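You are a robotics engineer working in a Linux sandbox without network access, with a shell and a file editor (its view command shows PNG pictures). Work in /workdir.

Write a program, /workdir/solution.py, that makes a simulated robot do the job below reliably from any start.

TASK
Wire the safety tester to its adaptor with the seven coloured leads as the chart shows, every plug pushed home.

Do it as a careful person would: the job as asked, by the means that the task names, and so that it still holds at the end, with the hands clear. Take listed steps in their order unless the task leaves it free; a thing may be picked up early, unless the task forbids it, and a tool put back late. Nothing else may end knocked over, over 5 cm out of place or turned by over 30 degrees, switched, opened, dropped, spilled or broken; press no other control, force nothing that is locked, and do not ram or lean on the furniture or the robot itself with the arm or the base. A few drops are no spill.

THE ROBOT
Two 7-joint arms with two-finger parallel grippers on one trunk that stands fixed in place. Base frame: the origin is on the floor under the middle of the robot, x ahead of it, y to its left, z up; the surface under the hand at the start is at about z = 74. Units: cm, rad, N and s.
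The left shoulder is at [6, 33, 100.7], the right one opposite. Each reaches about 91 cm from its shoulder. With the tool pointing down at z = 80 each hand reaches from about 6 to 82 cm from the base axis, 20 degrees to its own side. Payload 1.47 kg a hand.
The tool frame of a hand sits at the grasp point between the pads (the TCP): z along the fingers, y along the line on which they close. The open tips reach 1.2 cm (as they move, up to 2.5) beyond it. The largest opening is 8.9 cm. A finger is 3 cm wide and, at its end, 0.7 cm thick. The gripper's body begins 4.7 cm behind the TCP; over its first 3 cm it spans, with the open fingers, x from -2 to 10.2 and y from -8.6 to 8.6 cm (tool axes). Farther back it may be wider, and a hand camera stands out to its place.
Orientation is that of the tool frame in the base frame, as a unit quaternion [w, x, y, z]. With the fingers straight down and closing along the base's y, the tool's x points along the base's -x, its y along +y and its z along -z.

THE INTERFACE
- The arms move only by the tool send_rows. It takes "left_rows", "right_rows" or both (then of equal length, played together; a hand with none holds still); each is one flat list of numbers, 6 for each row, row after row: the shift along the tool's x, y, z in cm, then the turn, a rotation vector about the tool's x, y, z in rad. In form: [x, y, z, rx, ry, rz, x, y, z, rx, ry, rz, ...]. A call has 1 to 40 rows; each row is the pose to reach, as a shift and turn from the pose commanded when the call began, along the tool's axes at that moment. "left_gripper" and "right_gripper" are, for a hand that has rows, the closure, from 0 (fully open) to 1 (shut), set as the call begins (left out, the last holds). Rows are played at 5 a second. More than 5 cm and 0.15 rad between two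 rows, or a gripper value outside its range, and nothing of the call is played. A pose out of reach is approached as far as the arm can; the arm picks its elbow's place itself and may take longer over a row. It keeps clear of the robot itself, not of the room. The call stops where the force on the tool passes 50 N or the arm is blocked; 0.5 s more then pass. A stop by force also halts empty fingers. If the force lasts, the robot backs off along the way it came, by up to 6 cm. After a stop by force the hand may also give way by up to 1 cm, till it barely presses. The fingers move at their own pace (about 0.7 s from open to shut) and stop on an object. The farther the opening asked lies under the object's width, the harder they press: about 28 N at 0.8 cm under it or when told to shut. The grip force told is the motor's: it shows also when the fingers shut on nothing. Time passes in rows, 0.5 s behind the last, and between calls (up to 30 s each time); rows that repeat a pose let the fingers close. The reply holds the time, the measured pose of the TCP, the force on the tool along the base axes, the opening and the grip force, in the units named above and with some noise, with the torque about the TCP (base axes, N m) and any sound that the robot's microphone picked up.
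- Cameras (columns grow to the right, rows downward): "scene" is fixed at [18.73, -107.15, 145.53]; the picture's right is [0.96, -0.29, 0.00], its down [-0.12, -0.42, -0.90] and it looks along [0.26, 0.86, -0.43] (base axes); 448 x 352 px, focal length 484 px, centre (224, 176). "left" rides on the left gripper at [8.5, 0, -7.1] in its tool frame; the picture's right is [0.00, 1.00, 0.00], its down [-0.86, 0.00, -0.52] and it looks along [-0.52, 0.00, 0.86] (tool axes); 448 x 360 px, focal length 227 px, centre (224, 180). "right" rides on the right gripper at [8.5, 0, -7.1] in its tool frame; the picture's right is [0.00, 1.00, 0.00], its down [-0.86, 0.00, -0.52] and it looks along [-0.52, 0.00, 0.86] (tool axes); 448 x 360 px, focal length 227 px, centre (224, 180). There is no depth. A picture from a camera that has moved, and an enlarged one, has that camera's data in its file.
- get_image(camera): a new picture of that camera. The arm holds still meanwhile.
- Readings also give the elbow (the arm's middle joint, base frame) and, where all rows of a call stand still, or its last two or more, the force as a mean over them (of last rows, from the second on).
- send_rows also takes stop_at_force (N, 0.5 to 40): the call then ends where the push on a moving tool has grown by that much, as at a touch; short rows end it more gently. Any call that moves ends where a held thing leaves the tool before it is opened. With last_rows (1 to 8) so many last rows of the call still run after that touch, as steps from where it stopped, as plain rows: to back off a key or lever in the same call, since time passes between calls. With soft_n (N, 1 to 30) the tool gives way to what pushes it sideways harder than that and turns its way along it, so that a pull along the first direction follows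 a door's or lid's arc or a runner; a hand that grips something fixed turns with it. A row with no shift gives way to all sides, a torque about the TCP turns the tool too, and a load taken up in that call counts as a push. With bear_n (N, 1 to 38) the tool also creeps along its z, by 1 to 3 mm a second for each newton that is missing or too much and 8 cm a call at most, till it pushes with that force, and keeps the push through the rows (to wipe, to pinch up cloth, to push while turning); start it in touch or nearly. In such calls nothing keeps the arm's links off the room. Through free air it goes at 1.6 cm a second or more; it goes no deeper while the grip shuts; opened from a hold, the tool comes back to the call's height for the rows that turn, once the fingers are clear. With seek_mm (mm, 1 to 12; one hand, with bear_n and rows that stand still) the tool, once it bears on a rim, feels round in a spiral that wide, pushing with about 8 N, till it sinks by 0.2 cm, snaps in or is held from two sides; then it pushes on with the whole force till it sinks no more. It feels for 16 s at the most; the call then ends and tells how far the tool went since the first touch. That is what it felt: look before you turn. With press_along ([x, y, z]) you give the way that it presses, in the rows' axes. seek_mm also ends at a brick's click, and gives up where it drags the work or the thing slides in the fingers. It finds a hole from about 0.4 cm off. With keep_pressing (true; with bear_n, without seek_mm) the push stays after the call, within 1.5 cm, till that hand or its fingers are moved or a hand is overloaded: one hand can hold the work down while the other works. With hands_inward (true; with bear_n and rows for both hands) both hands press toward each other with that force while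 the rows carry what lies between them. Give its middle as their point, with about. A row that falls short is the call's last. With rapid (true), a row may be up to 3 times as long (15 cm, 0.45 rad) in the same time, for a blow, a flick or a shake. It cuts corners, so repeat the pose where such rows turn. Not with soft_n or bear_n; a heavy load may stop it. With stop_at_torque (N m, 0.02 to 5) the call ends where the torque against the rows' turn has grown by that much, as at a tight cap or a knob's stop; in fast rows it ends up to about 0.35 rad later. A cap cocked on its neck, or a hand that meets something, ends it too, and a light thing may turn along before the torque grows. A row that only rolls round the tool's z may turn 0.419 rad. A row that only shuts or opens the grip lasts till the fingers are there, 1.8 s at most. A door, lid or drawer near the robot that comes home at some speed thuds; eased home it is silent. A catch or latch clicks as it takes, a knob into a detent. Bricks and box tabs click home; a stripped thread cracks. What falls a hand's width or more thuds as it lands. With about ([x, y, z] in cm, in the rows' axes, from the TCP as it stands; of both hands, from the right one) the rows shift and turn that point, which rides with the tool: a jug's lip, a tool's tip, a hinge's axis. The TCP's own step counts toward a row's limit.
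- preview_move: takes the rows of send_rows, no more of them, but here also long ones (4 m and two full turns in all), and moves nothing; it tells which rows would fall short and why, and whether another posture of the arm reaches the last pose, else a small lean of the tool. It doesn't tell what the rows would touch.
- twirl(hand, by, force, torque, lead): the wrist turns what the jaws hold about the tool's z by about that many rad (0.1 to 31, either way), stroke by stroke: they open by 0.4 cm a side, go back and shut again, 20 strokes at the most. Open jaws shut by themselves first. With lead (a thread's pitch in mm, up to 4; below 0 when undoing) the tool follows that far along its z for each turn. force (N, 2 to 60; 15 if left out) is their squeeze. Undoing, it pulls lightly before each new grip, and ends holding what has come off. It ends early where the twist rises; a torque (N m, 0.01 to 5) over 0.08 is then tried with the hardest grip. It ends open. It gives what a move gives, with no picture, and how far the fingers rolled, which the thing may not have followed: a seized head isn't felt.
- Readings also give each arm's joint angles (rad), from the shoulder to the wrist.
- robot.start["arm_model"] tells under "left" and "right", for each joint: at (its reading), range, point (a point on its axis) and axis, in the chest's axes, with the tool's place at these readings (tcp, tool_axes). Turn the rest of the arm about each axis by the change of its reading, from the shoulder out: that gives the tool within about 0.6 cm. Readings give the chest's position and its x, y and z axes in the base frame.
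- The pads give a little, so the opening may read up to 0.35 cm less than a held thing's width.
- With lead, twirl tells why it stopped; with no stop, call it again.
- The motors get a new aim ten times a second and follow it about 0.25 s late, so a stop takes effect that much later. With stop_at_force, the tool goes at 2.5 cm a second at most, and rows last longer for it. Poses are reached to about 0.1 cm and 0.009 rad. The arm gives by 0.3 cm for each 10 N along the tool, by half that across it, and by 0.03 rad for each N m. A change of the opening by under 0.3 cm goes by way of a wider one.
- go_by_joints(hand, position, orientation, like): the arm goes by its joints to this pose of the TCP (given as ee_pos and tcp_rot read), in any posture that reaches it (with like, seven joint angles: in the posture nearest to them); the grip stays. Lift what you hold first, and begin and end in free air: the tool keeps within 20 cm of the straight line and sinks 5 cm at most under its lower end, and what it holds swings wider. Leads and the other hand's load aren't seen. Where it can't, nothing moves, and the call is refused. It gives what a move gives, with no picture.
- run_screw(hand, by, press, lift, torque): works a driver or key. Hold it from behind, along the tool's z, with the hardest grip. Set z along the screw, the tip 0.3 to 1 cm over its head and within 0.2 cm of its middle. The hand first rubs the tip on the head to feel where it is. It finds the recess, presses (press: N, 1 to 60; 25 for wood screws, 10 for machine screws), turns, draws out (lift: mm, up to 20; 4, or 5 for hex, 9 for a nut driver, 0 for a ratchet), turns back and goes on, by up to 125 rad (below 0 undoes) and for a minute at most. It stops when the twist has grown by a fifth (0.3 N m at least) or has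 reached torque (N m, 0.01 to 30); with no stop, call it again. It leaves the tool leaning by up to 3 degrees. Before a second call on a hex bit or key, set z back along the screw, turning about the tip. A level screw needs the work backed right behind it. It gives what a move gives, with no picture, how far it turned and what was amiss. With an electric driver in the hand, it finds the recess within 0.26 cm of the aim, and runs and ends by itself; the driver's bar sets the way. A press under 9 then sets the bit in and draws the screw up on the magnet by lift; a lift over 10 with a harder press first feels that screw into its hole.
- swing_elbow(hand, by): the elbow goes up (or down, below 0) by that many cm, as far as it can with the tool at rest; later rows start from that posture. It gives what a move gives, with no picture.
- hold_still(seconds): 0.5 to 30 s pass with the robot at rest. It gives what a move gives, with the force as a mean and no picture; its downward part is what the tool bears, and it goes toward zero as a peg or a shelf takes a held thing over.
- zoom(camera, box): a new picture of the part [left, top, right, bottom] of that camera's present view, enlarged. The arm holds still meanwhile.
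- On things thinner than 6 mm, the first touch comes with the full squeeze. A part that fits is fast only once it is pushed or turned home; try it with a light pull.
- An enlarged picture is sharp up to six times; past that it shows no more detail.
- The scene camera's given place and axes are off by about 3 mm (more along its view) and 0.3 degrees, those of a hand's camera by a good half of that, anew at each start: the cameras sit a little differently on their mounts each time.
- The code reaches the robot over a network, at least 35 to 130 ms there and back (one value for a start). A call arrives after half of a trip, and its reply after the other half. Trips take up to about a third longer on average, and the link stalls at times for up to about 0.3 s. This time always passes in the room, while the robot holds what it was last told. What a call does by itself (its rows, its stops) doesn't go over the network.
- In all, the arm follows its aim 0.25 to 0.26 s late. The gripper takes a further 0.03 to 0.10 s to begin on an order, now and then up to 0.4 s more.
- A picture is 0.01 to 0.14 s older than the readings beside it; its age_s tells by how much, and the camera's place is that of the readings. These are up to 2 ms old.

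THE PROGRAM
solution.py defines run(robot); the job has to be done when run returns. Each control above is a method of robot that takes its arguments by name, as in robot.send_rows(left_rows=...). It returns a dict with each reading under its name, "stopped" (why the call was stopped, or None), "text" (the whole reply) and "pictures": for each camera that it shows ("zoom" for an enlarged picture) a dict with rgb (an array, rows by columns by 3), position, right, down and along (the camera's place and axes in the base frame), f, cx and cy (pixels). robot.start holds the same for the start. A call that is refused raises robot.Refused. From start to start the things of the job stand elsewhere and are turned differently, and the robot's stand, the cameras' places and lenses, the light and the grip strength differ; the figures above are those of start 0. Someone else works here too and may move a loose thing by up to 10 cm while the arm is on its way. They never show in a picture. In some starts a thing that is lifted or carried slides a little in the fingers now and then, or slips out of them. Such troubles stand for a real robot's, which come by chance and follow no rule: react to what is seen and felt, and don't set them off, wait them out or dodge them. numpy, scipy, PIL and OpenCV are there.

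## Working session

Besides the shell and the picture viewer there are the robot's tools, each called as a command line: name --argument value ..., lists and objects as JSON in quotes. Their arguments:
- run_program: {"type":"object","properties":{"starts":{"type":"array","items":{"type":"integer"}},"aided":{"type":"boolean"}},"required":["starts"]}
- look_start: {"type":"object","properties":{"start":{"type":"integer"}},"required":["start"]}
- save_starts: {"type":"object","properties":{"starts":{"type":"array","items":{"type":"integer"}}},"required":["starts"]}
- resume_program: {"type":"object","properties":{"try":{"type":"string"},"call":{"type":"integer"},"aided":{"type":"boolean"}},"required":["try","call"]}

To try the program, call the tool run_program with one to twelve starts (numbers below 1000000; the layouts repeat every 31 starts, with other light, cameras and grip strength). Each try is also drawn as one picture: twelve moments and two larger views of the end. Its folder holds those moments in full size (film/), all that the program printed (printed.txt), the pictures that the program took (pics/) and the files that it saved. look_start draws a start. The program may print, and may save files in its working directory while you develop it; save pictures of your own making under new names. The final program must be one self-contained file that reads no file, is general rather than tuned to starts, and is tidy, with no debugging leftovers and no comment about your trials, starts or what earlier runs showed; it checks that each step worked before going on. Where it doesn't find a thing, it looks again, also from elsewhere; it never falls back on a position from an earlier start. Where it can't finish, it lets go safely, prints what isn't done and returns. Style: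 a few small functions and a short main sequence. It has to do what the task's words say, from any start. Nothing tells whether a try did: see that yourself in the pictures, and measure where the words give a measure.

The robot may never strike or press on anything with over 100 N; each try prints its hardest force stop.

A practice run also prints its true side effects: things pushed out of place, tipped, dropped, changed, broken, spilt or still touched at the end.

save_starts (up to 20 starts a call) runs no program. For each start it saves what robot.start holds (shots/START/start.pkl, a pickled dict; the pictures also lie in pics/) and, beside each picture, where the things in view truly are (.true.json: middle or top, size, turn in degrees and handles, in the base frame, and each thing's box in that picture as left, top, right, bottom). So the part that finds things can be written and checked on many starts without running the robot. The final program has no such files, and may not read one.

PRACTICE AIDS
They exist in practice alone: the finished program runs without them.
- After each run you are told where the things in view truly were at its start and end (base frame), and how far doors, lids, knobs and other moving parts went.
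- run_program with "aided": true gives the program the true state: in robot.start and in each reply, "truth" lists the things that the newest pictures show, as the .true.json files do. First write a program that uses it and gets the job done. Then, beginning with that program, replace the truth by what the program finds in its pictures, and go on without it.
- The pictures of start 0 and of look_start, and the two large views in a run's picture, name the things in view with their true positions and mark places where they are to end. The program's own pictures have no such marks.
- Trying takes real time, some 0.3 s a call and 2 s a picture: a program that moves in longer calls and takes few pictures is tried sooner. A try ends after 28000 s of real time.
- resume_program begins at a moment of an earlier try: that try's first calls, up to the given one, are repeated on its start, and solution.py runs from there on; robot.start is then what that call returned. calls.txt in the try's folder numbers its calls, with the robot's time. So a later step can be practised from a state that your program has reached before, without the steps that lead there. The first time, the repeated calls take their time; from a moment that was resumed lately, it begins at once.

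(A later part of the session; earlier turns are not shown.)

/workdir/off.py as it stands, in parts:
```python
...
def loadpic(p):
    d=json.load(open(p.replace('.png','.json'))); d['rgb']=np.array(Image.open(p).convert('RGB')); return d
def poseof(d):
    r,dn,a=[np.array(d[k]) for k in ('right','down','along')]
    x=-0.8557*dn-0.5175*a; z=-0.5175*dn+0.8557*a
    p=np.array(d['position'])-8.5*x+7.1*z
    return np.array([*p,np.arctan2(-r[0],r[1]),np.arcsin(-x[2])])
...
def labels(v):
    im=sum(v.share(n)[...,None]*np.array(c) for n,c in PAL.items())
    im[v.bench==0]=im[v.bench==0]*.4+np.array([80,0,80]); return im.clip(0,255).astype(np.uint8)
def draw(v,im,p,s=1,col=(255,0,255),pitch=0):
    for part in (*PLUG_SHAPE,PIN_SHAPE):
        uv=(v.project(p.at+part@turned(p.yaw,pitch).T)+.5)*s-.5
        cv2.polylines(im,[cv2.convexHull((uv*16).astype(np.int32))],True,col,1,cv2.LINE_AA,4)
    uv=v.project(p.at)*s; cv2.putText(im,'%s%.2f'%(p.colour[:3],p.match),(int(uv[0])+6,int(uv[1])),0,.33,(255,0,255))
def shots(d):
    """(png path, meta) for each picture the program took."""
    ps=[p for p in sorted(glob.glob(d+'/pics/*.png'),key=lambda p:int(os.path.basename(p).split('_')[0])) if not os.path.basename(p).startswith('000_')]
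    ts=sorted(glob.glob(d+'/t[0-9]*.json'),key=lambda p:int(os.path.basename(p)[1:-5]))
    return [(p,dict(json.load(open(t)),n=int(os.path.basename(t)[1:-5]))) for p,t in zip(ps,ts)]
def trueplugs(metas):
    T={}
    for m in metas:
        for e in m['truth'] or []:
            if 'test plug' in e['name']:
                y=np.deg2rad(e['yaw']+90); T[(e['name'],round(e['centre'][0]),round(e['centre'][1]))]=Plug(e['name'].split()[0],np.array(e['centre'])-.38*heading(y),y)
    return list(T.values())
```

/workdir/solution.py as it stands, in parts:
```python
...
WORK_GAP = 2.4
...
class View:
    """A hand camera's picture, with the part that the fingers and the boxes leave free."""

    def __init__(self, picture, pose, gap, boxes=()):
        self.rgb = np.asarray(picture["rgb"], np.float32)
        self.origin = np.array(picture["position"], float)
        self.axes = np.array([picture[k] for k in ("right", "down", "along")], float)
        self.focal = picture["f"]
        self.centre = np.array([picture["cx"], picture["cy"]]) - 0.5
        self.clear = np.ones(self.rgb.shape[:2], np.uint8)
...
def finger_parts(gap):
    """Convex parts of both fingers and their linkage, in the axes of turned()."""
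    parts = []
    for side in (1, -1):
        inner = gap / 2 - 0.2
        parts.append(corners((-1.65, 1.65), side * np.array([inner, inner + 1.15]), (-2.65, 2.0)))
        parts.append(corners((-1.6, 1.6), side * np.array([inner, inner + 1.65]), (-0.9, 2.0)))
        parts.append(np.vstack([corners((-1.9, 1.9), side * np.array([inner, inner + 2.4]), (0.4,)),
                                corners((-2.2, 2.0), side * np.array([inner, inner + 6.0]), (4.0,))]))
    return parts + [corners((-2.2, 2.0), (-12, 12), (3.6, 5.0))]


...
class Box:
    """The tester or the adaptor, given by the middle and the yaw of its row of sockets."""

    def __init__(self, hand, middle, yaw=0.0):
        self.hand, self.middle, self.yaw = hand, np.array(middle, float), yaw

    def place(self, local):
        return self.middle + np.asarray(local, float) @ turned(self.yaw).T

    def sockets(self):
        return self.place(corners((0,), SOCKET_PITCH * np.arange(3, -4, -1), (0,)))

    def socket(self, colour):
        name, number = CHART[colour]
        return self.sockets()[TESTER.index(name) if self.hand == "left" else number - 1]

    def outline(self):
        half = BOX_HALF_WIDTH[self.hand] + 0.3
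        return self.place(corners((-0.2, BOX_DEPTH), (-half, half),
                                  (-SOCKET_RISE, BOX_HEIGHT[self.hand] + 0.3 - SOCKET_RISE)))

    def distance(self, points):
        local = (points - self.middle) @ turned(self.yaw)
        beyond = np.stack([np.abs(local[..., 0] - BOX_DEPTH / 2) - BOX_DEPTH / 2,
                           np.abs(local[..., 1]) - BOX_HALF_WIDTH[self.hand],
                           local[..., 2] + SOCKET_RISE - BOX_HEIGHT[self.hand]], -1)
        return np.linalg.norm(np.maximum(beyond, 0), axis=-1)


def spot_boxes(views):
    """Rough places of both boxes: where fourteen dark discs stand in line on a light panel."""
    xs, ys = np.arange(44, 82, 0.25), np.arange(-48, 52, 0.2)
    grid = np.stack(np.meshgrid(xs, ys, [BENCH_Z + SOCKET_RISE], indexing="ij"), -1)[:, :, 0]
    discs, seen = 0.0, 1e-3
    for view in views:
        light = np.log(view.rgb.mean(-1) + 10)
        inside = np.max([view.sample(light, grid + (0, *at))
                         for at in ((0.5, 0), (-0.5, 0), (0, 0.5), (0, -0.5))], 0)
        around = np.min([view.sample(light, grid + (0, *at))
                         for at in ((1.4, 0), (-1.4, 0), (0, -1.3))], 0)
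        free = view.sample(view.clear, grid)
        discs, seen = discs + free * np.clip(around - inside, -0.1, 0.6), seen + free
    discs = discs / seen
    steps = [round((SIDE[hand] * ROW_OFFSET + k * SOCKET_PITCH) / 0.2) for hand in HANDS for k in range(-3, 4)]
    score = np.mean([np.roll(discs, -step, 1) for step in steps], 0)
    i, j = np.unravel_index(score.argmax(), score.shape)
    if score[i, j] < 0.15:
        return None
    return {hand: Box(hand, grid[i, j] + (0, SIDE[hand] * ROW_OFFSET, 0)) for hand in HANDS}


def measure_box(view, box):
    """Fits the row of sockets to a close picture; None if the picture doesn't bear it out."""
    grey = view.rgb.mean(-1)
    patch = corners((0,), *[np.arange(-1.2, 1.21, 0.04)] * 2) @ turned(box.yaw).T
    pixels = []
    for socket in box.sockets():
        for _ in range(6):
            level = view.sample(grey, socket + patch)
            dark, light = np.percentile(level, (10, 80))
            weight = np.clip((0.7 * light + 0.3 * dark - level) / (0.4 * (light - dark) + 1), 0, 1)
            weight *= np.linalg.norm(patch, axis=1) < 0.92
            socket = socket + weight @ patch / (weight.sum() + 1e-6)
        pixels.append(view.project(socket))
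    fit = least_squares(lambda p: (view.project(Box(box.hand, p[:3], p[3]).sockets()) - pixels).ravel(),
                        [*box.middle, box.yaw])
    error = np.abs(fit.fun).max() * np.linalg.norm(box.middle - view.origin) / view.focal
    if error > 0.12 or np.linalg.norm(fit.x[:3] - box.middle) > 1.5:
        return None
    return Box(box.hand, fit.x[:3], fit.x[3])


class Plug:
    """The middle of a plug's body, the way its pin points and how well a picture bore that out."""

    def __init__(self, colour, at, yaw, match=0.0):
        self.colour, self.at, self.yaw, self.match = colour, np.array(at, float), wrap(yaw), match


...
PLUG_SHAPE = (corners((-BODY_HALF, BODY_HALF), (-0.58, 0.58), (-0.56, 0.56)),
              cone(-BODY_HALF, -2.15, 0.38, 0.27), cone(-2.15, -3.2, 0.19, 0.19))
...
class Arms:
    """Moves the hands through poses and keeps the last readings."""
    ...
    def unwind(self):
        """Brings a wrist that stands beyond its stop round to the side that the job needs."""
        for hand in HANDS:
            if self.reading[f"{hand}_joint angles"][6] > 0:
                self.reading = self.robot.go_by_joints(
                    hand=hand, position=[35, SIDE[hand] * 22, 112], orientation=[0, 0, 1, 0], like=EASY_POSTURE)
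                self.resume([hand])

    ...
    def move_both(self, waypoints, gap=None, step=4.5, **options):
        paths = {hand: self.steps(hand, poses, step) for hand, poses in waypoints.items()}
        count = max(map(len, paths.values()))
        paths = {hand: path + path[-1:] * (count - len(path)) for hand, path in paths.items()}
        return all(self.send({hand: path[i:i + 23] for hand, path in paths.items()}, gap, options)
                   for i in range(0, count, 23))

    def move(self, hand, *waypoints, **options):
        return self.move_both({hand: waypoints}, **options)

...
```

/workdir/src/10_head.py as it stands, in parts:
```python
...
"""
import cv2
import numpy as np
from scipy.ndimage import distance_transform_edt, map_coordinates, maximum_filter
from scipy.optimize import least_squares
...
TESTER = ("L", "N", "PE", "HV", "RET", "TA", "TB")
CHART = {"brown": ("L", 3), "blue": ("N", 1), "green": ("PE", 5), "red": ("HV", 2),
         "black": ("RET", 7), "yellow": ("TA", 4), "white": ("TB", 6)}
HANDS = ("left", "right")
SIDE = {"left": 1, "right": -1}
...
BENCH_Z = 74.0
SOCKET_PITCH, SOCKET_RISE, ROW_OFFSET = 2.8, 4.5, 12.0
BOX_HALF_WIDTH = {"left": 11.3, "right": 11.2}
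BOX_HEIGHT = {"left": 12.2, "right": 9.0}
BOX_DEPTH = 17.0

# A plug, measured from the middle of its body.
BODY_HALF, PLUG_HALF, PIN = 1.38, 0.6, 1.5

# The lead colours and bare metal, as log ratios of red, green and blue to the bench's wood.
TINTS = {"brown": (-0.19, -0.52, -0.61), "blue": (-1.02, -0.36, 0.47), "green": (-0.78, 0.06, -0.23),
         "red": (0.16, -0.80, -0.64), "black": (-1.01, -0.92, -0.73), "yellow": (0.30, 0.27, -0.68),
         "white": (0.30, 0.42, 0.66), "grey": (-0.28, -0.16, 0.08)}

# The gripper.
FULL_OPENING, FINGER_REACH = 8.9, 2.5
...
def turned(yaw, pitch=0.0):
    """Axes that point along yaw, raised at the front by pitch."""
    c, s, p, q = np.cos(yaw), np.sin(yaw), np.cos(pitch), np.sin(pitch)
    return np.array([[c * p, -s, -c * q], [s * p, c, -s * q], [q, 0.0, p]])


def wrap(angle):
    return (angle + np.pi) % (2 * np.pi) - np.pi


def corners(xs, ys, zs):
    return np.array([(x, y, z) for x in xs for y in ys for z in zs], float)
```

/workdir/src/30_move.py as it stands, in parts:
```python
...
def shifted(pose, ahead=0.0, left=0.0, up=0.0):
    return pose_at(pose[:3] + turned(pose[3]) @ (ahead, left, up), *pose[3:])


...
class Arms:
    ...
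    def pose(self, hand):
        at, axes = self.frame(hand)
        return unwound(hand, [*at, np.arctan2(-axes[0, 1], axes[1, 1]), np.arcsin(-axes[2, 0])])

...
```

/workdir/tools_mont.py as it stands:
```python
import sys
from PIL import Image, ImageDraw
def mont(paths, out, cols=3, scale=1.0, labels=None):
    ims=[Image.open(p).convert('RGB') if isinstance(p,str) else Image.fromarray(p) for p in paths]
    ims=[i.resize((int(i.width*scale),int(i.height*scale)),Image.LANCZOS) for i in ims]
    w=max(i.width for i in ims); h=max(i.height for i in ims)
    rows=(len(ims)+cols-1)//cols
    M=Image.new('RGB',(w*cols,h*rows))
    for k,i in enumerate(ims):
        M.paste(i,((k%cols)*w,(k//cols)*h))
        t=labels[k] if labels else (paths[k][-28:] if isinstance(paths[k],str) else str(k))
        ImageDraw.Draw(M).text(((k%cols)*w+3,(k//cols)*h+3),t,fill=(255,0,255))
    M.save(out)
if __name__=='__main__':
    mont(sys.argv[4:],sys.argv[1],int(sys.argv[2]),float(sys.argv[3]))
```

```bash
cd /workdir; python3 - <<'E'
s=open('src/10_head.py').read()
a=s.index('TINTS = {'); b=s.index('# The gripper.')
s=s[:a]+'''TINTS = {"brown": (-0.13, -0.47, -0.57), "blue": (-1.02, -0.32, 0.54), "green": (-0.87, 0.13, -0.20),
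         "red": (0.22, -0.79, -0.61), "black": (-0.95, -0.82, -0.58), "yellow": (0.30, 0.27, -0.68),
         "white": (0.30, 0.42, 0.66), "grey": (-0.22, -0.12, 0.06)}

'''+s[b:]
s=s.replace('''BODY_HALF, PLUG_HALF, PIN = 1.38, 0.6, 1.5
''','''BODY_HALF, PIN = 1.38, 1.5
PLUG_Z, CABLE_Z = BENCH_Z + 0.6, BENCH_Z + 0.25
''')
s=s.replace('''def corners(xs, ys, zs):
    return np.array([(x, y, z) for x in xs for y in ys for z in zs], float)
''','''def lattice(xs, ys, zs):
    return np.stack(np.meshgrid(xs, ys, zs, indexing="ij"), -1).astype(float)


def corners(xs, ys, zs):
    return lattice(xs, ys, zs).reshape(-1, 3)


def span(low, high, step):
    return np.linspace(low, high, round((high - low) / step) + 1)


def apart(a, b):
    return np.linalg.norm((np.asarray(a) - b)[..., :2], axis=-1)
''').replace("from scipy.ndimage import distance_transform_edt, map_coordinates, maximum_filter","from scipy.ndimage import map_coordinates, maximum_filter")
open('src/10_head.py','w').write(s)
E
cat > src/20_see.py <<'E'


# ---------------------------------------------------------------- pictures

class View:
    """A hand camera's picture, with the part that the fingers and the boxes leave free."""

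    def __init__(self, picture, pose, gap, boxes=()):
        self.rgb = np.asarray(picture["rgb"], np.float32)
        self.origin = np.array(picture["position"], float)
        self.axes = np.array([picture[k] for k in ("right", "down", "along")], float)
        self.focal = picture["f"]
        self.centre = np.array([picture["cx"], picture["cy"]]) - 0.5
        self.clear = np.ones(self.rgb.shape[:2], np.float32)
        for part in finger_parts(gap):
            self.hide(self.clear, pose[:3] + part @ turned(pose[3], pose[4]).T)
        self.open = self.clear.copy()
        for box in boxes:
            self.hide(self.open, box.outline())

    def project(self, points):
        local = (np.asarray(points, float) - self.origin) @ self.axes.T
        return self.centre + self.focal * local[..., :2] / np.maximum(local[..., 2:], 1.0)

    def hide(self, mask, points):
        cv2.fillConvexPoly(mask, cv2.convexHull(np.round(self.project(points)).astype(np.int32)), 0)

    def sample(self, image, points):
        u, v = np.moveaxis(self.project(points), -1, 0)
        return map_coordinates(image, [v, u], order=1)

    def sharpness(self, points):
        """Pixels to a cm at these points, 0 where they are hidden."""
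        return (self.sample(self.open, points) > 0.9) * self.focal / np.linalg.norm(points - self.origin, axis=-1)

    @cached_property
    def shares(self):
        return classify(self.rgb, self.open > 0, self.focal / 20)


def finger_parts(gap):
    """Convex parts of both fingers and their linkage, in the axes of turned()."""
    parts = [corners((-2.2, 2.0), (-12, 12), (3.6, 5.0))]
    for side in (1, -1):
        across = side * (gap / 2 + np.array([-0.2, 0.95, 1.45, 2.2, 4.2]))
        parts += [corners((-1.65, 1.65), across[[0, 1]], (-2.65, 2.0)),
                  corners((-1.6, 1.6), across[[0, 2]], (-0.9, 2.0)),
                  np.vstack([corners((-1.9, 1.9), across[[0, 3]], (0.4,)),
                             corners((-2.0, 2.0), across[[0, 4]], (4.0,))])]
    return parts


def chroma(logs):
    return np.stack([logs[0] - logs[1], logs[2] - logs[1]])


def wood_colour(logs, usable, reach):
    """The colour that bare wood has around each pixel."""
    hue = chroma(logs)
    woody = usable & (np.abs(hue[0] - 0.15) < 0.15) & (np.abs(hue[1] + 0.28) < 0.17) & (logs[1] > 3.9)
    if woody.sum() > 100:
        woody &= np.linalg.norm(hue - np.median(hue[:, woody], 1)[:, None, None], axis=0) < 0.08

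    def blurred(image):
        small = cv2.resize(image, None, fx=0.25, fy=0.25, interpolation=cv2.INTER_AREA)
        return cv2.resize(cv2.GaussianBlur(small, (0, 0), reach / 4), image.shape[::-1]) + 0.01 * image.mean()

    weight = woody.astype(np.float32) + 1e-6
    return np.stack([blurred(plane * weight) / blurred(weight) for plane in logs])


def classify(rgb, usable, reach):
    """How much of each pixel is each tint, judged against the wood to cancel light and colour cast."""
    logs = np.moveaxis(np.log(cv2.GaussianBlur(rgb, (0, 0), 0.6) + 4), -1, 0).copy()
    wood = wood_colour(logs, usable, reach)
    shares = {name: 0.0 for name in (*TINTS, "wood")}
    for name, part in [("wood", 1.0)] + [(name, part) for name in TINTS for part in (1.0, 0.5)]:
        tint = np.log(1 - part + part * np.exp(TINTS.get(name, (0, 0, 0)))).astype(np.float32)
        miss = logs - np.minimum(wood + tint[:, None, None], np.float32(np.log(259)))
        light = miss.mean(0)
        shade = {"wood": 0.3, "white": 0.22, "grey": 0.2}.get(name, 0.4)
        cost = (np.maximum(-light / shade, light / 0.2) ** 2
                + (chroma(miss) ** 2).sum(0) / float(0.055 + 0.14 * np.linalg.norm(chroma(tint))) ** 2)
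        odds = part ** 2 * (1 + cost / 12) ** -8
        shares[name] += odds * part
        shares["wood"] += odds * (1 - part)
    total = sum(shares.values())
    shares = {name: value / total for name, value in shares.items()}
    return {**shares, "leads": sum(shares[colour] for colour in CHART)}


# ---------------------------------------------------------------- the boxes

class Box:
    """The tester or the adaptor, given by the middle and the yaw of its row of sockets."""

    def __init__(self, side, middle, yaw=0.0):
        self.side, self.middle, self.yaw = side, np.array(middle, float), yaw

    def place(self, local):
        return self.middle + np.asarray(local, float) @ turned(self.yaw).T

    def sockets(self):
        return self.place(corners(0, SOCKET_PITCH * np.arange(3, -4, -1), 0))

    def socket(self, colour):
        name, number = CHART[colour]
        return self.sockets()[TESTER.index(name) if self.side == "left" else number - 1]

    def outline(self):
        half = BOX_HALF_WIDTH + 0.3
        return self.place(corners((-0.3, BOX_DEPTH), (-half, half),
                                  (-SOCKET_RISE, BOX_HEIGHT[self.side] + 0.3 - SOCKET_RISE)))

    def distance(self, points):
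        local = (points - self.middle) @ turned(self.yaw)
        beyond = np.stack([np.abs(local[..., 0] - BOX_DEPTH / 2) - BOX_DEPTH / 2,
                           np.abs(local[..., 1]) - BOX_HALF_WIDTH,
                           local[..., 2] + SOCKET_RISE - BOX_HEIGHT[self.side]], -1)
        return np.linalg.norm(np.maximum(beyond, 0), axis=-1)


def spot_boxes(views):
    """Rough places of both boxes: where fourteen dark discs stand in line on a light panel."""
    grid = lattice(span(44, 82, 0.25), span(-48, 52, 0.2), SOCKET_Z)[:, :, 0]
    discs, seen = 0.0, 1e-3
    for view in views:
        light = np.log(view.rgb.mean(-1) + 10)
        inside = np.max([view.sample(light, grid + (0, *at))
                         for at in ((0.5, 0), (-0.5, 0), (0, 0.5), (0, -0.5))], 0)
        around = np.min([view.sample(light, grid + (0, *at)) for at in ((1.4, 0), (-1.4, 0), (0, -1.3))], 0)
        free = view.sample(view.clear, grid)
        discs, seen = discs + free * np.clip(around - inside, -0.1, 0.6), seen + free
    steps = [round((SIDE[side] * ROW_OFFSET + k * SOCKET_PITCH) / 0.2) for side in SIDE for k in range(-3, 4)]
    score = np.mean([np.roll(discs / seen, -step, 1) for step in steps], 0)
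    i, j = np.unravel_index(score.argmax(), score.shape)
    if score[i, j] < 0.15:
        return None
    return {side: Box(side, grid[i, j] + (0, SIDE[side] * ROW_OFFSET, 0)) for side in SIDE}


def measure_box(view, box):
    """Fits the row of sockets to a close picture; None if the picture doesn't bear it out."""
    grey = view.rgb.mean(-1)
    patch = corners(0, *[span(-1.2, 1.2, 0.04)] * 2) @ turned(box.yaw).T
    pixels = []
    for socket in box.sockets():
        for _ in range(6):
            level = view.sample(grey, socket + patch)
            dark, light = np.percentile(level, (10, 80))
            weight = np.clip((0.7 * light + 0.3 * dark - level) / (0.4 * (light - dark) + 1), 0, 1)
            weight *= np.linalg.norm(patch, axis=1) < 0.92
            socket = socket + weight @ patch / (weight.sum() + 1e-6)
        pixels.append(view.project(socket))
    fit = least_squares(lambda p: (view.project(Box(box.side, p[:3], p[3]).sockets()) - pixels).ravel(),
                        [*box.middle, box.yaw])
    error = np.abs(fit.fun).max() * np.linalg.norm(box.middle - view.origin) / view.focal
    if error > 0.12 or np.linalg.norm(fit.x[:3] - box.middle) > 1.5:
        return None
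    return Box(box.side, (*fit.x[:2], SOCKET_Z), fit.x[3])


# ---------------------------------------------------------------- the leads

class Plug:
    """The middle of a plug's body, the way its pin points and how well a picture bore that out."""

    def __init__(self, colour, at, yaw, match=0.0):
        self.colour, self.at, self.yaw, self.match = colour, np.array(at, float), wrap(yaw), match

    def place(self, local):
        return self.at + np.asarray(local, float) @ turned(self.yaw).T


def cone(start, end, first, last):
    ring = np.array([(0, np.cos(a), np.sin(a)) for a in np.arange(8) * np.pi / 4])
    return np.vstack([ring * first + (start, 0, 0), ring * last + (end, 0, 0)])


BODY_SHAPE = corners((-BODY_HALF, BODY_HALF), (-0.58, 0.58), (-0.55, 0.55))
TAIL_SHAPE = (cone(-BODY_HALF, -2.15, 0.38, 0.27), cone(-2.15, -3.6, 0.19, 0.19))
PIN_SHAPE = cone(BODY_HALF, BODY_HALF + PIN, 0.18, 0.15)


class Patch:
    """A square of a picture, seen as from straight above, on which a plug's outline is tried."""
    CELL, SIZE = 0.07, 160

    def __init__(self, view, at, colour):
        self.view, self.at = view, np.array(at, float)
        steps = (np.arange(self.SIZE) - self.SIZE / 2) * self.CELL
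        grid = self.at + lattice(steps, steps, 0)[:, :, 0]
        seen = view.sample(view.clear, grid)
        own, leads, grey = (seen * view.sample(view.shares[name], grid) for name in (colour, "leads", "grey"))
        self.body = own - (seen - leads) - 0.3 * (leads - own)
        self.pin = 0.5 * grey - own

    def cover(self, parts, plug):
        mask = np.zeros((self.SIZE, self.SIZE), np.uint8)
        for part in parts:
            rays = plug.place(part) - self.view.origin
            flat = self.view.origin + rays * (self.at[2] - self.view.origin[2]) / rays[:, 2:] - self.at
            cells = (flat[:, 1::-1] / self.CELL + self.SIZE / 2) * 16
            cv2.fillConvexPoly(mask, cv2.convexHull(cells.astype(np.int32)), 1, shift=4)
        return mask

    def score(self, plug):
        body = self.cover((BODY_SHAPE, *TAIL_SHAPE), plug)
        return self.body[body > 0].sum() + self.pin[self.cover([PIN_SHAPE], plug) > body].sum()

    def match(self, plug):
        """Near 1 where the body's outline is filled with the colour and its surroundings are not."""
        body = self.cover([BODY_SHAPE], plug)
        core, near, far = (cv2.erode(body, np.ones((3, 3))), *(cv2.dilate(body, np.ones((n, n))) for n in (7, 21)))
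        return self.body[core > 0].mean() - np.maximum(self.body[far > near], 0).mean()


def climb(score, start, steps):
    """Pattern search for the highest score, with the steps halved three times."""
    best, value = np.array(start, float), score(start)
    for halving in range(4):
        for _ in range(8):
            before = value
            for step in np.vstack([np.diag(steps), -np.diag(steps)]) / 2 ** halving:
                tried = score(best + step)
                if tried > value:
                    best, value = best + step, tried
            if value == before:
                break
    return value, tuple(best)


def fit_plug(view, colour, seed):
    patch = Patch(view, seed, colour)

    def posed(p):
        return Plug(colour, (p[0], p[1], seed[2]), p[2])

    def score(p):
        return patch.score(posed(p))

    rough = max((np.array([*seed[:2], yaw]) for yaw in np.arange(16) * np.pi / 8), key=score)
    plug = posed(max(climb(score, rough + (0, 0, flip), (0.3, 0.3, 0.16)) for flip in (0, np.pi))[1])
    plug.match = patch.match(plug)
    return plug


class Sight:
    """What several views show together; each point is taken from the one that shows it best."""
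    CELL = 0.2

    def __init__(self, views, low, high):
        self.views = views
        self.grid = lattice(*(span(a, b, self.CELL) for a, b in zip(low, high)), PLUG_Z)[:, :, 0]

    def best(self, points):
        """The number of the best view of each point, -1 if none shows it."""
        return np.argmax([np.full(points.shape[:-1], 1e-3)] + [view.sharpness(points) for view in self.views], 0) - 1

    def share(self, name, points, best=None):
        best = self.best(points) if best is None else best
        shares = np.zeros(best.shape, np.float32)
        for number, view in enumerate(self.views):
            shares[best == number] = view.sample(view.shares[name], points[best == number])
        return shares

    def foreign(self, colour, points):
        return self.share("leads", points) - self.share(colour, points)

    @cached_property
    def source(self):
        return self.best(self.grid)

    def plan(self, name):
        return self.share(name, self.grid, self.source)

    @cached_property
    def bench(self):
        """The cells of the wooden top, the leads on it included."""
        wood = ((self.plan("wood") > 0.6) | (self.source < 0)).astype(np.uint8)
        wood = cv2.morphologyEx(wood, cv2.MORPH_OPEN, np.ones((13, 13)))
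        return cv2.morphologyEx(wood, cv2.MORPH_CLOSE, np.ones((61, 61))) * (self.source >= 0)

    def plugs(self, colour):
        """The plugs of a colour that lie on the bench, the best match first."""
        tint = cv2.GaussianBlur(self.plan(colour) * self.bench, (0, 0), 2.4)
        seeds = np.argwhere((tint == maximum_filter(tint, 9)) & (tint > 0.45))
        seeds = sorted(map(tuple, seeds), key=lambda seed: -tint[seed])[:6]
        fits = [fit_plug(self.views[max(self.source[seed], 0)], colour, self.grid[seed]) for seed in seeds]
        found = []
        for plug in sorted(fits, key=lambda plug: -plug.match):
            if plug.match > 0.35 and all(apart(plug.at, other.at) > 1.15 for other in found):
                found.append(plug)
        return found
E
sed -i 's/^import cv2/from functools import cached_property\n\nimport cv2/; s/^BOX_HALF_WIDTH = .*/SOCKET_Z = BENCH_Z + SOCKET_RISE/; s/^BOX_DEPTH = 17.0/BOX_HALF_WIDTH, BOX_DEPTH = 11.3, 17.0/' src/10_head.py
python3 - <<'E'
s=open('/workdir/off.py').read()
s=s.replace("v.share(n)","v.shares[n]").replace("v.bench==0","v.open==0").replace("(*PLUG_SHAPE,PIN_SHAPE)","(BODY_SHAPE,*TAIL_SHAPE,PIN_SHAPE)")
open('/workdir/off.py','w').write(s)
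E
cat > t2.py <<'E'
from off import *
from tools_mont import mont
out=[];out2=[]
for d in sorted(glob.glob('runs/008_*')):
    sh=shots(d); T=trueplugs(m for _,m in sh)
    boxes=spot_boxes([view(p) for p,_ in sh[:2]]); boxes={h:measure_box(view(sh[2+i][0]),boxes[h]) for i,h in enumerate(HANDS)}
    c=(boxes['left'].middle+boxes['right'].middle)/2
    t0=time.time(); vs=[view(sh[i][0],2.4,boxes.values()) for i in (4,7)]
    S=Sight(vs,c[:2]-(38,48),c[:2]+(10,48)); F={k:S.plugs(k) for k in CHART}; t1=time.time()-t0
    msg=[]
    for k,ps in F.items():
        if len(ps)!=2: msg.append('%s N=%d %s'%(k,len(ps),[round(float(p.match),2) for p in ps]))
        for p in ps:
            tt=[(apart(t.at,p.at),wrap(p.yaw-t.yaw)) for t in T if t.colour==k]
            if tt and (min(tt)[0]>.5 or abs(min(tt)[1])>.15): msg.append('%s %.1f %.2f m%.2f'%(k,*min(tt),p.match))
    print(d,'%.1fs'%t1,'min match %.2f'%min(p.match for ps in F.values() for p in ps[:2]),msg)
    for v in vs:
        im=v.rgb.astype(np.uint8).copy()
        for ps in F.values():
            for p in ps: draw(v,im,p)
        out+=[im,labels(v)]
    msg=[]
    for p,m in sh[10:]:
        v=view(p,2.4,boxes.values()); pose=poseof(loadpic(p)); t=min(T,key=lambda t:apart(t.at,shifted(pose,1.2)[:3]))
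        ps=Sight([v],t.at[:2]-7,t.at[:2]+7).plugs(t.colour); im=v.rgb.astype(np.uint8).copy()
        for q in ps: draw(v,im,q)
        out2+=[im,labels(v)]
        q=min(ps,key=lambda q:apart(q.at,t.at)); msg.append('%s %s %.2f m%.2f'%(t.colour[:3],((q.at-t.at)@turned(t.yaw))[:2],wrap(q.yaw-t.yaw),q.match))
    print('    ',msg)
mont(out[:16],'tmp/a.png',4,1); mont(out[16:32],'tmp/b.png',4,1); mont(out2[:40],'tmp/c.png',8,.55)
E
python3 t2.py
```

```text
runs/008_start13 1.1s min match 0.53 ['green N=6 [0.77, 0.77, 0.75, 0.72, 0.69, 0.69]', 'green 40.8 1.20 m0.77', 'green 79.5 -2.14 m0.77', 'green 43.5 -1.94 m0.75', 'green 42.1 -1.94 m0.72', 'green 65.3 -1.94 m0.69', 'green 54.0 0.66 m0.69', 'black N=3 [0.56, 0.53, 0.38]', 'black 28.9 -0.01 m0.38', 'white N=3 [0.7, 0.7, 0.56]']
     ['bla [0.34 0.09] 0.01 m0.70', 'gre [0.12 0.05] 0.01 m0.95', 'bro [ 0.12 -0.06] 0.01 m0.85', 'red [0.08 0.01] -0.01 m0.96', 'blu [ 0.14 -0.13] 0.01 m0.94']
runs/008_start16 1.0s min match 0.69 ['green N=6 [0.82, 0.77, 0.74, 0.74, 0.74, 0.71]', 'green 56.5 -1.94 m0.82', 'green 39.7 -1.82 m0.77', 'green 38.4 1.19 m0.74', 'green 32.0 1.66 m0.74', 'green 29.2 1.34 m0.74', 'green 44.3 -1.82 m0.71', 'white N=3 [0.78, 0.74, 0.55]']
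     ['bla [-0.17 -0.22] 0.02 m0.86', 'gre [-0.24 -0.24] 0.01 m0.94', 'bro [0.06 0.19] 0.01 m0.81', 'red [-0.04  0.23] 0.02 m0.95', 'blu [0.14 0.2 ] -0.00 m0.92']
runs/008_start18 1.0s min match 0.46 ['green N=6 [0.77, 0.74, 0.68, 0.65, 0.62, 0.6]', 'green 44.1 1.24 m0.77', 'green 39.0 1.24 m0.74', 'green 47.7 1.08 m0.68', 'green 58.7 1.08 m0.65', 'green 62.5 -2.06 m0.62', 'green 60.8 1.08 m0.60', 'white N=3 [0.68, 0.67, 0.47]']
     ['bla [-0.02  0.04] 0.02 m0.87', 'gre [-0.05 -0.01] 0.01 m0.96', 'bro [ 0.08 -0.15] 0.00 m0.84', 'red [ 0.05 -0.2 ] 0.01 m0.94', 'blu [ 0.03 -0.21] -0.01 m0.95']
runs/008_start21 1.1s min match 0.61 ['green N=6 [0.67, 0.61, 0.6, 0.56, 0.51, 0.48]', 'green 39.3 1.57 m0.67', 'green 44.2 -1.73 m0.61', 'green 41.9 1.41 m0.60', 'green 29.1 1.55 m0.56', 'green 29.8 -1.73 m0.51', 'green 29.4 -1.73 m0.48', 'white N=3 [0.75, 0.75, 0.44]']
     ['bla [ 0.11 -0.01] 0.01 m0.87', 'gre [ 0.12 -0.02] 0.00 m0.95', 'bro [ 0.05 -0.08] -0.01 m0.81', 'red [0.19 0.15] 0.02 m0.96', 'blu [0.04 0.  ] 0.01 m0.95']
runs/008_start25 0.9s min match 0.62 ['green N=6 [0.75, 0.74, 0.5, 0.45, 0.44, 0.4]', 'green 37.1 2.56 m0.75', 'green 38.2 2.16 m0.50', 'green 40.6 -0.98 m0.45', 'green 43.7 -1.14 m0.44', 'green 38.9 -0.98 m0.40', 'white N=3 [0.65, 0.63, 0.51]']
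     ['bla [0.17 0.11] 0.01 m0.79', 'gre [-0.05  0.1 ] 0.00 m0.91', 'bro [-0.37 -0.17] -0.00 m0.81', 'red [-0.31 -0.15] 0.01 m0.95', 'blu [-0.24 -0.22] 0.01 m0.95']
runs/008_start28 0.8s min match 0.61 ['green N=6 [0.81, 0.78, 0.76, 0.7, 0.7, 0.66]', 'green 28.4 2.27 m0.81', 'green 59.3 -1.31 m0.78', 'green 33.5 2.07 m0.76', 'green 44.0 1.79 m0.70', 'green 35.9 -1.19 m0.70', 'green 56.8 -1.31 m0.66', 'white N=3 [0.69, 0.68, 0.52]']
     ['bla [ 0.28 -0.01] -0.01 m0.89', 'gre [ 0.14 -0.16] 0.01 m0.95', 'bro [-0.16  0.1 ] 0.01 m0.77', 'red [-0.2   0.11] 0.02 m0.95', 'blu [-0.25  0.03] -0.00 m0.95']
runs/008_start3 1.1s min match 0.46 ['green N=6 [0.76, 0.73, 0.64, 0.63, 0.63, 0.61]', 'green 52.2 1.64 m0.76', 'green 40.9 1.76 m0.73', 'green 46.2 -1.50 m0.64', 'green 43.4 -1.34 m0.63', 'green 33.1 -1.62 m0.63', 'green 29.8 -1.50 m0.61', 'white N=3 [0.64, 0.62, 0.6]']
     ['bla [ 0.15 -0.  ] 0.02 m0.84', 'gre [0.16 0.01] 0.01 m0.95', 'bro [-0.14 -0.07] 0.01 m0.84', 'red [-0.08 -0.02] 0.00 m0.95', 'blu [-0.1  -0.03] 0.02 m0.95']
runs/008_start42 1.0s min match 0.65 ['green N=6 [0.76, 0.65, 0.6, 0.56, 0.52, 0.49]', 'green 26.6 2.00 m0.76', 'green 23.3 -1.66 m0.65', 'green 23.0 -1.54 m0.60', 'green 22.6 -1.54 m0.56', 'green 25.0 -1.54 m0.52', 'green 22.5 -1.70 m0.49', 'black N=1 [0.65]', 'black 0.1 3.07 m0.65', 'white N=3 [0.73, 0.71, 0.5]']
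     ['bla [ 0.05 -0.02] -0.01 m0.87', 'gre [0.06 0.08] 0.03 m0.94', 'bro [0.21 0.15] 0.02 m0.86', 'red [0.29 0.17] 0.05 m0.93', 'blu [0.2  0.13] 0.01 m0.96']
runs/008_start46 0.8s min match 0.63 ['green N=5 [0.77, 0.71, 0.62, 0.6, 0.52]', 'green 33.1 1.94 m0.77', 'green 35.8 1.82 m0.71', 'green 26.3 1.82 m0.62', 'green 26.2 1.58 m0.60', 'green 28.1 -1.33 m0.52', 'white N=3 [0.64, 0.63, 0.47]']
     ['bla [ 0.04 -0.09] 0.01 m0.87', 'gre [ 0.16 -0.09] -0.01 m0.95', 'bro [-0.02 -0.17] 0.01 m0.85', 'red [ 0.28 -0.12] 0.00 m0.95', 'blu [ 0.16 -0.19] -0.01 m0.96']
runs/008_start7 0.7s min match 0.53 ['green N=6 [0.77, 0.73, 0.67, 0.63, 0.56, 0.56]', 'green 36.1 1.39 m0.77', 'green 60.4 -2.03 m0.73', 'green 38.7 -1.87 m0.67', 'green 44.7 1.27 m0.63', 'green 27.7 1.25 m0.56', 'green 28.9 -2.07 m0.56', 'white N=3 [0.7, 0.69, 0.51]']
     ['bla [-0.1   0.02] 0.02 m0.86', 'gre [-0.16  0.04] 0.01 m0.95', 'bro [-0.31 -0.09] 0.02 m0.79', 'red [-0.15  0.02] 0.01 m0.96', 'blu [-0.19  0.07] 0.02 m0.95']
```

```bash
cd /workdir; python3 - <<'E'
s=open('src/20_see.py').read()
a=s.index('        wood = ((self.plan("wood")'); b=s.index('    def plugs(self')
s=s[:a]+'''        wood = cv2.morphologyEx((self.plan("wood") > 0.6).astype(np.uint8), cv2.MORPH_OPEN, np.ones((15, 15)))
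        if wood.any():
            cv2.fillConvexPoly(wood, cv2.convexHull(cv2.findNonZero(wood)), 1)
        return wood

'''+s[b:]
open('src/20_see.py','w').write(s)
E
python3 t2.py | grep -v "^  "
```

```text
runs/008_start13 0.6s min match 0.41 []
runs/008_start16 0.7s min match 0.69 []
runs/008_start18 0.6s min match 0.46 []
runs/008_start21 0.8s min match 0.67 []
runs/008_start25 0.9s min match 0.62 []
runs/008_start28 0.7s min match 0.61 []
runs/008_start3 0.5s min match 0.46 []
runs/008_start42 0.5s min match 0.65 ['black N=1 [0.65]', 'black 0.1 3.07 m0.65']
runs/008_start46 0.5s min match 0.63 ['green 0.5 0.03 m0.86']
runs/008_start7 0.5s min match 0.53 []
```

View /workdir/tmp/b.png

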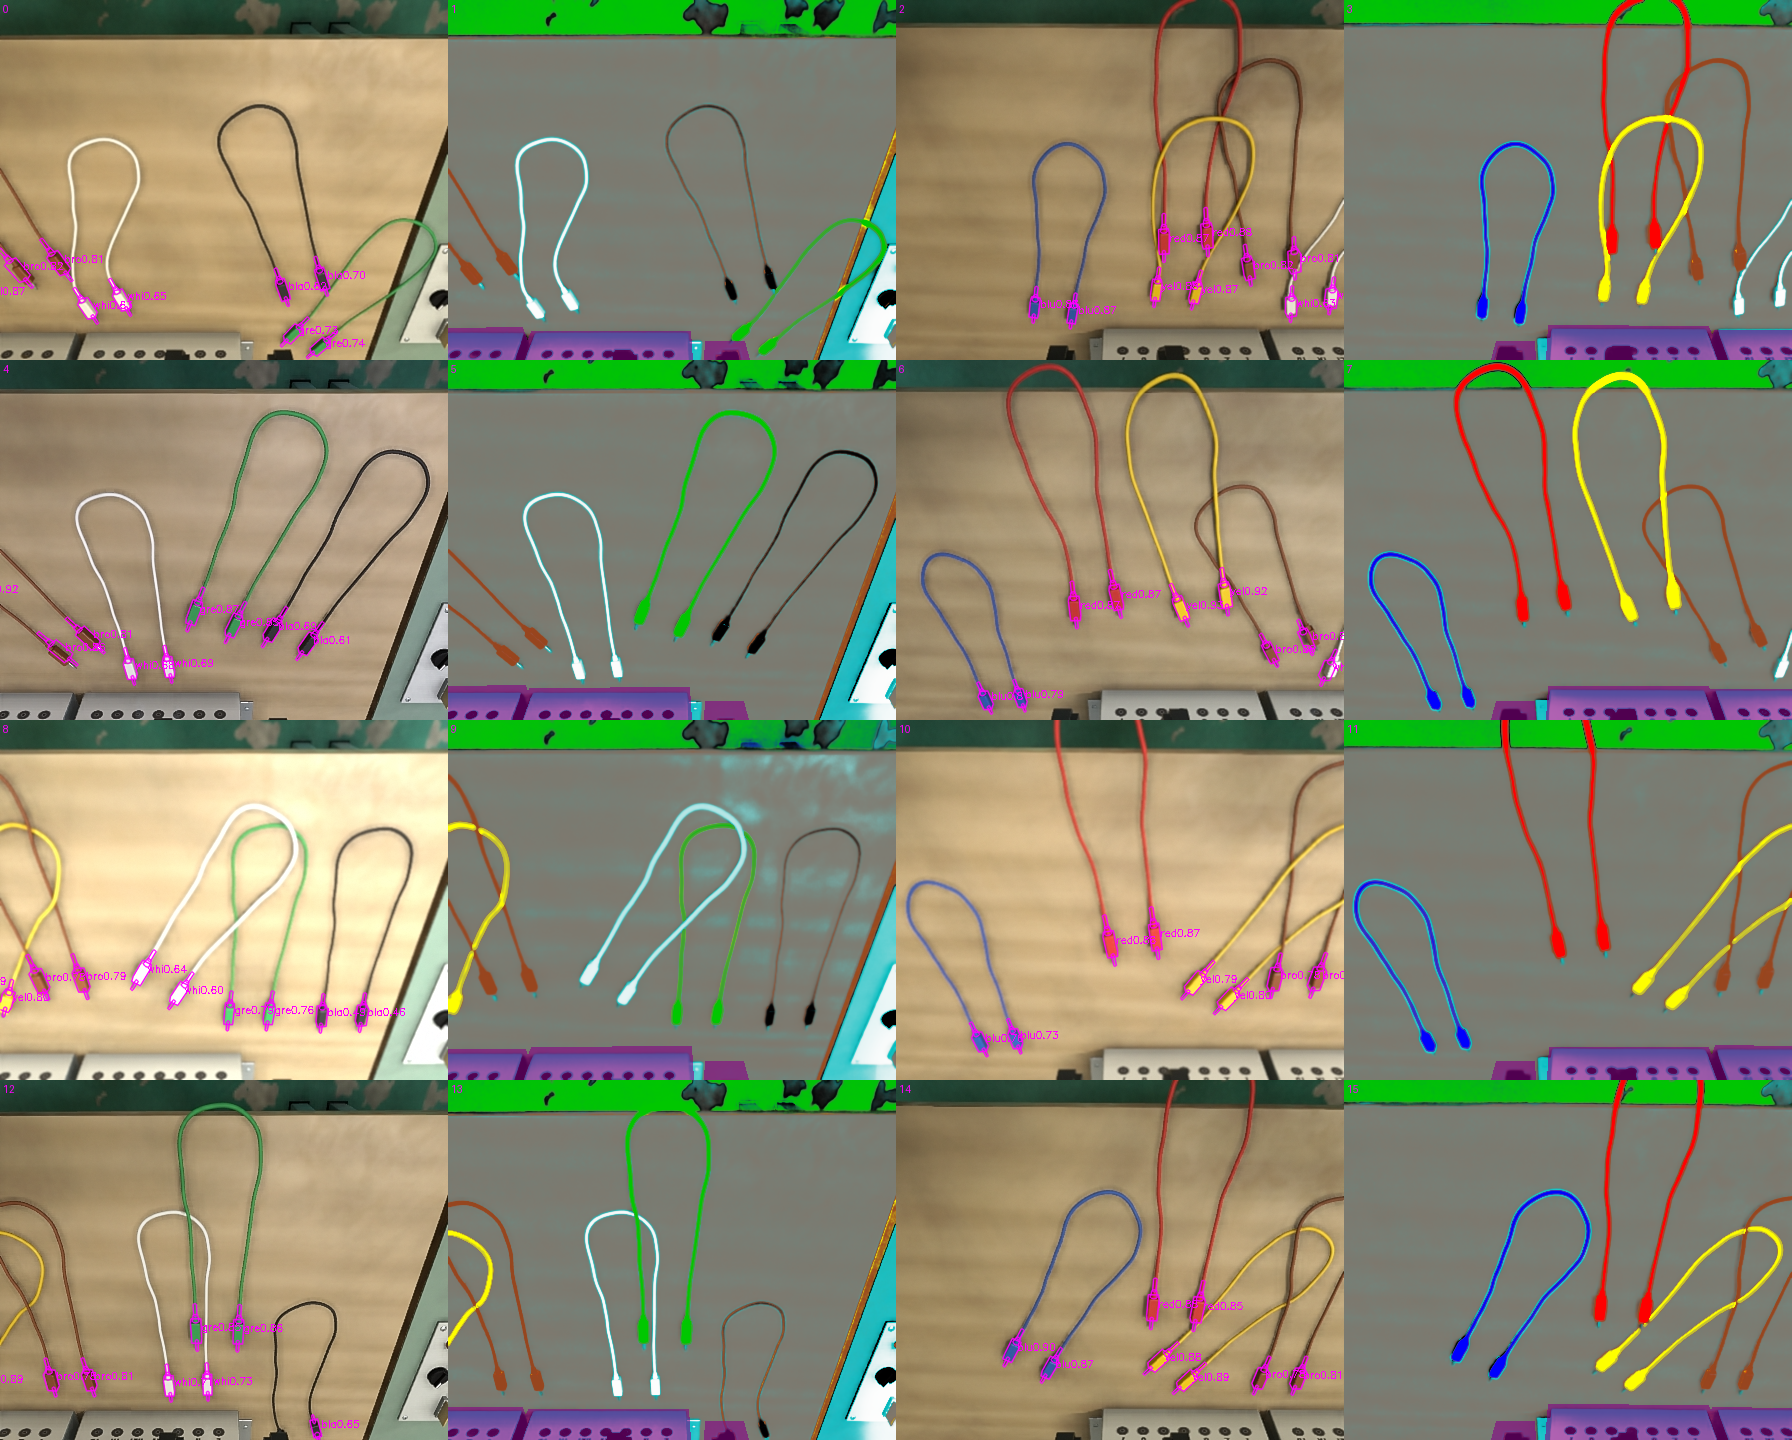

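```bash
cd /workdir; python3 - <<'E'
s=open('src/20_see.py').read()
s=s.replace('''        cost = (np.maximum(-light / shade, light / 0.2) ** 2
                + (chroma(miss) ** 2).sum(0) / float(0.055 + 0.14 * np.linalg.norm(chroma(tint))) ** 2)
''','''        spread = float(0.05 + 0.14 * np.linalg.norm(chroma(tint)) + 0.13 * tint.mean() ** 2)
        cost = np.maximum(-light / shade, light / 0.2) ** 2 + (chroma(miss) ** 2).sum(0) / spread ** 2
''')
open('src/20_see.py','w').write(s)
E
python3 t2.py | grep -v "^  "
cat > probe_tail.py <<'E'

def run(robot):
    arms=Arms(robot); arms.unwind()
    arms.move_both({'left':[(42,0,92,0,0)],'right':[(25,-50,110,-1,0)]},gap=WORK_GAP)
    sc=View(robot.start['pictures']['scene'],np.zeros(5),2.4)
    u,v=sc.project([42,0,100]); box=[int(u-62),int(v-50),int(u+62),int(v+50)]
    for yaw in (-.29,1.28):
        arms.move('left',(42,0,92,yaw,0)); robot.zoom(camera='scene',box=box)
E
cat src/[0-9]*.py probe_tail.py dbg.py > solution.py
```

```text
runs/008_start13 0.5s min match 0.43 []
runs/008_start16 0.4s min match 0.75 []
runs/008_start18 0.4s min match 0.43 ['blue 0.2 3.06 m0.43']
runs/008_start21 0.5s min match 0.75 []
runs/008_start25 0.5s min match 0.64 []
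runs/008_start28 0.5s min match 0.69 []
runs/008_start3 0.5s min match 0.61 []
runs/008_start42 0.5s min match 0.72 ['black N=1 [0.8]']
runs/008_start46 0.5s min match 0.64 ['green 0.5 0.01 m0.85']
runs/008_start7 0.6s min match 0.70 []
```

run_program --starts '[0]' --aided true

```text
start 0: the program ran to its end; ended at 8 s after 5 calls; force stops 0; side effects: none; picture: runs/009_start0/film.png
truly, at the start (base frame, cm): brown test lead middle [41.2, 4.0, 74.2]; brown test plug middle [54.1, 8.4, 74.6], turned -82.0 degrees; brown test plug middle [54.8, 3.3, 74.6], turned -82.0 degrees; blue test lead middle [59.7, -20.0, 74.2]; blue test plug middle [71.6, -26.5, 74.6], turned -130.0 degrees; blue test plug middle [68.3, -30.5, 74.6], turned -130.0 degrees; green test lead middle [43.6, 29.0, 74.2]; green test plug middle [57.1, 30.9, 74.6], turned -93.0 degrees; green test plug middle [56.8, 25.7, 74.6], turned -93.0 degrees; red test lead middle [45.6, -15.2, 74.4]; red test plug middle [58.8, -11.8, 74.6], turned -79.0 degrees; red test plug middle [59.0, -16.8, 74.6], turned -90.0 degrees; black test lead middle [45.3, 42.9, 74.2]; black test plug middle [58.8, 44.3, 74.6], turned -95.0 degrees; black test plug middle [58.4, 39.1, 74.6], turned -95.0 degrees; yellow test lead middle [42.8, -9.2, 74.3]
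truly, at the end (base frame, cm): brown test lead middle [41.2, 4.0, 74.2]; brown test plug middle [54.1, 8.4, 74.6], turned -82.0 degrees; brown test plug middle [54.8, 3.3, 74.6], turned -82.0 degrees; blue test lead middle [59.7, -20.0, 74.2]; blue test plug middle [71.6, -26.5, 74.6], turned -130.0 degrees; blue test plug middle [68.3, -30.5, 74.6], turned -130.0 degrees; green test lead middle [43.6, 29.0, 74.2]; green test plug middle [57.1, 30.9, 74.6], turned -93.0 degrees; green test plug middle [56.8, 25.7, 74.6], turned -93.0 degrees; red test lead middle [45.6, -15.2, 74.4]; red test plug middle [58.8, -11.8, 74.6], turned -79.0 degrees; red test plug middle [59.0, -16.8, 74.6], turned -90.0 degrees; black test lead middle [45.3, 42.9, 74.2]; black test plug middle [58.8, 44.3, 74.6], turned -95.0 degrees; black test plug middle [58.4, 39.1, 74.6], turned -95.0 degrees; yellow test lead middle [42.8, -9.2, 74.3]
```

```bash
cd /workdir; cat > t3.py <<'E'
from off import *
from tools_mont import mont
out=[]
for (p,m),yaw in zip(shots('runs/009_start0'),(-.29,1.28)):
    v=View(loadpic(p),np.zeros(5),2.4); im=cv2.resize(v.rgb.astype(np.uint8),None,fx=2,fy=2,interpolation=cv2.INTER_CUBIC)
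    for a in range(-12,13,2):
        for z in range(-2,21,2):
            q=np.array([42,0,92.])+turned(yaw)@((a,0,z) if yaw<0 else (0,a,z)); u=(v.project(q)+.5)*2
            cv2.circle(im,(int(u[0]),int(u[1])),3 if a==0 or z==0 else 2,(255,0,0) if a%4==0 else (0,0,255),-1)
    out.append(im)
mont(out,'tmp/a.png',2,1)
E
python3 t3.py
```

```text
(no output)
```

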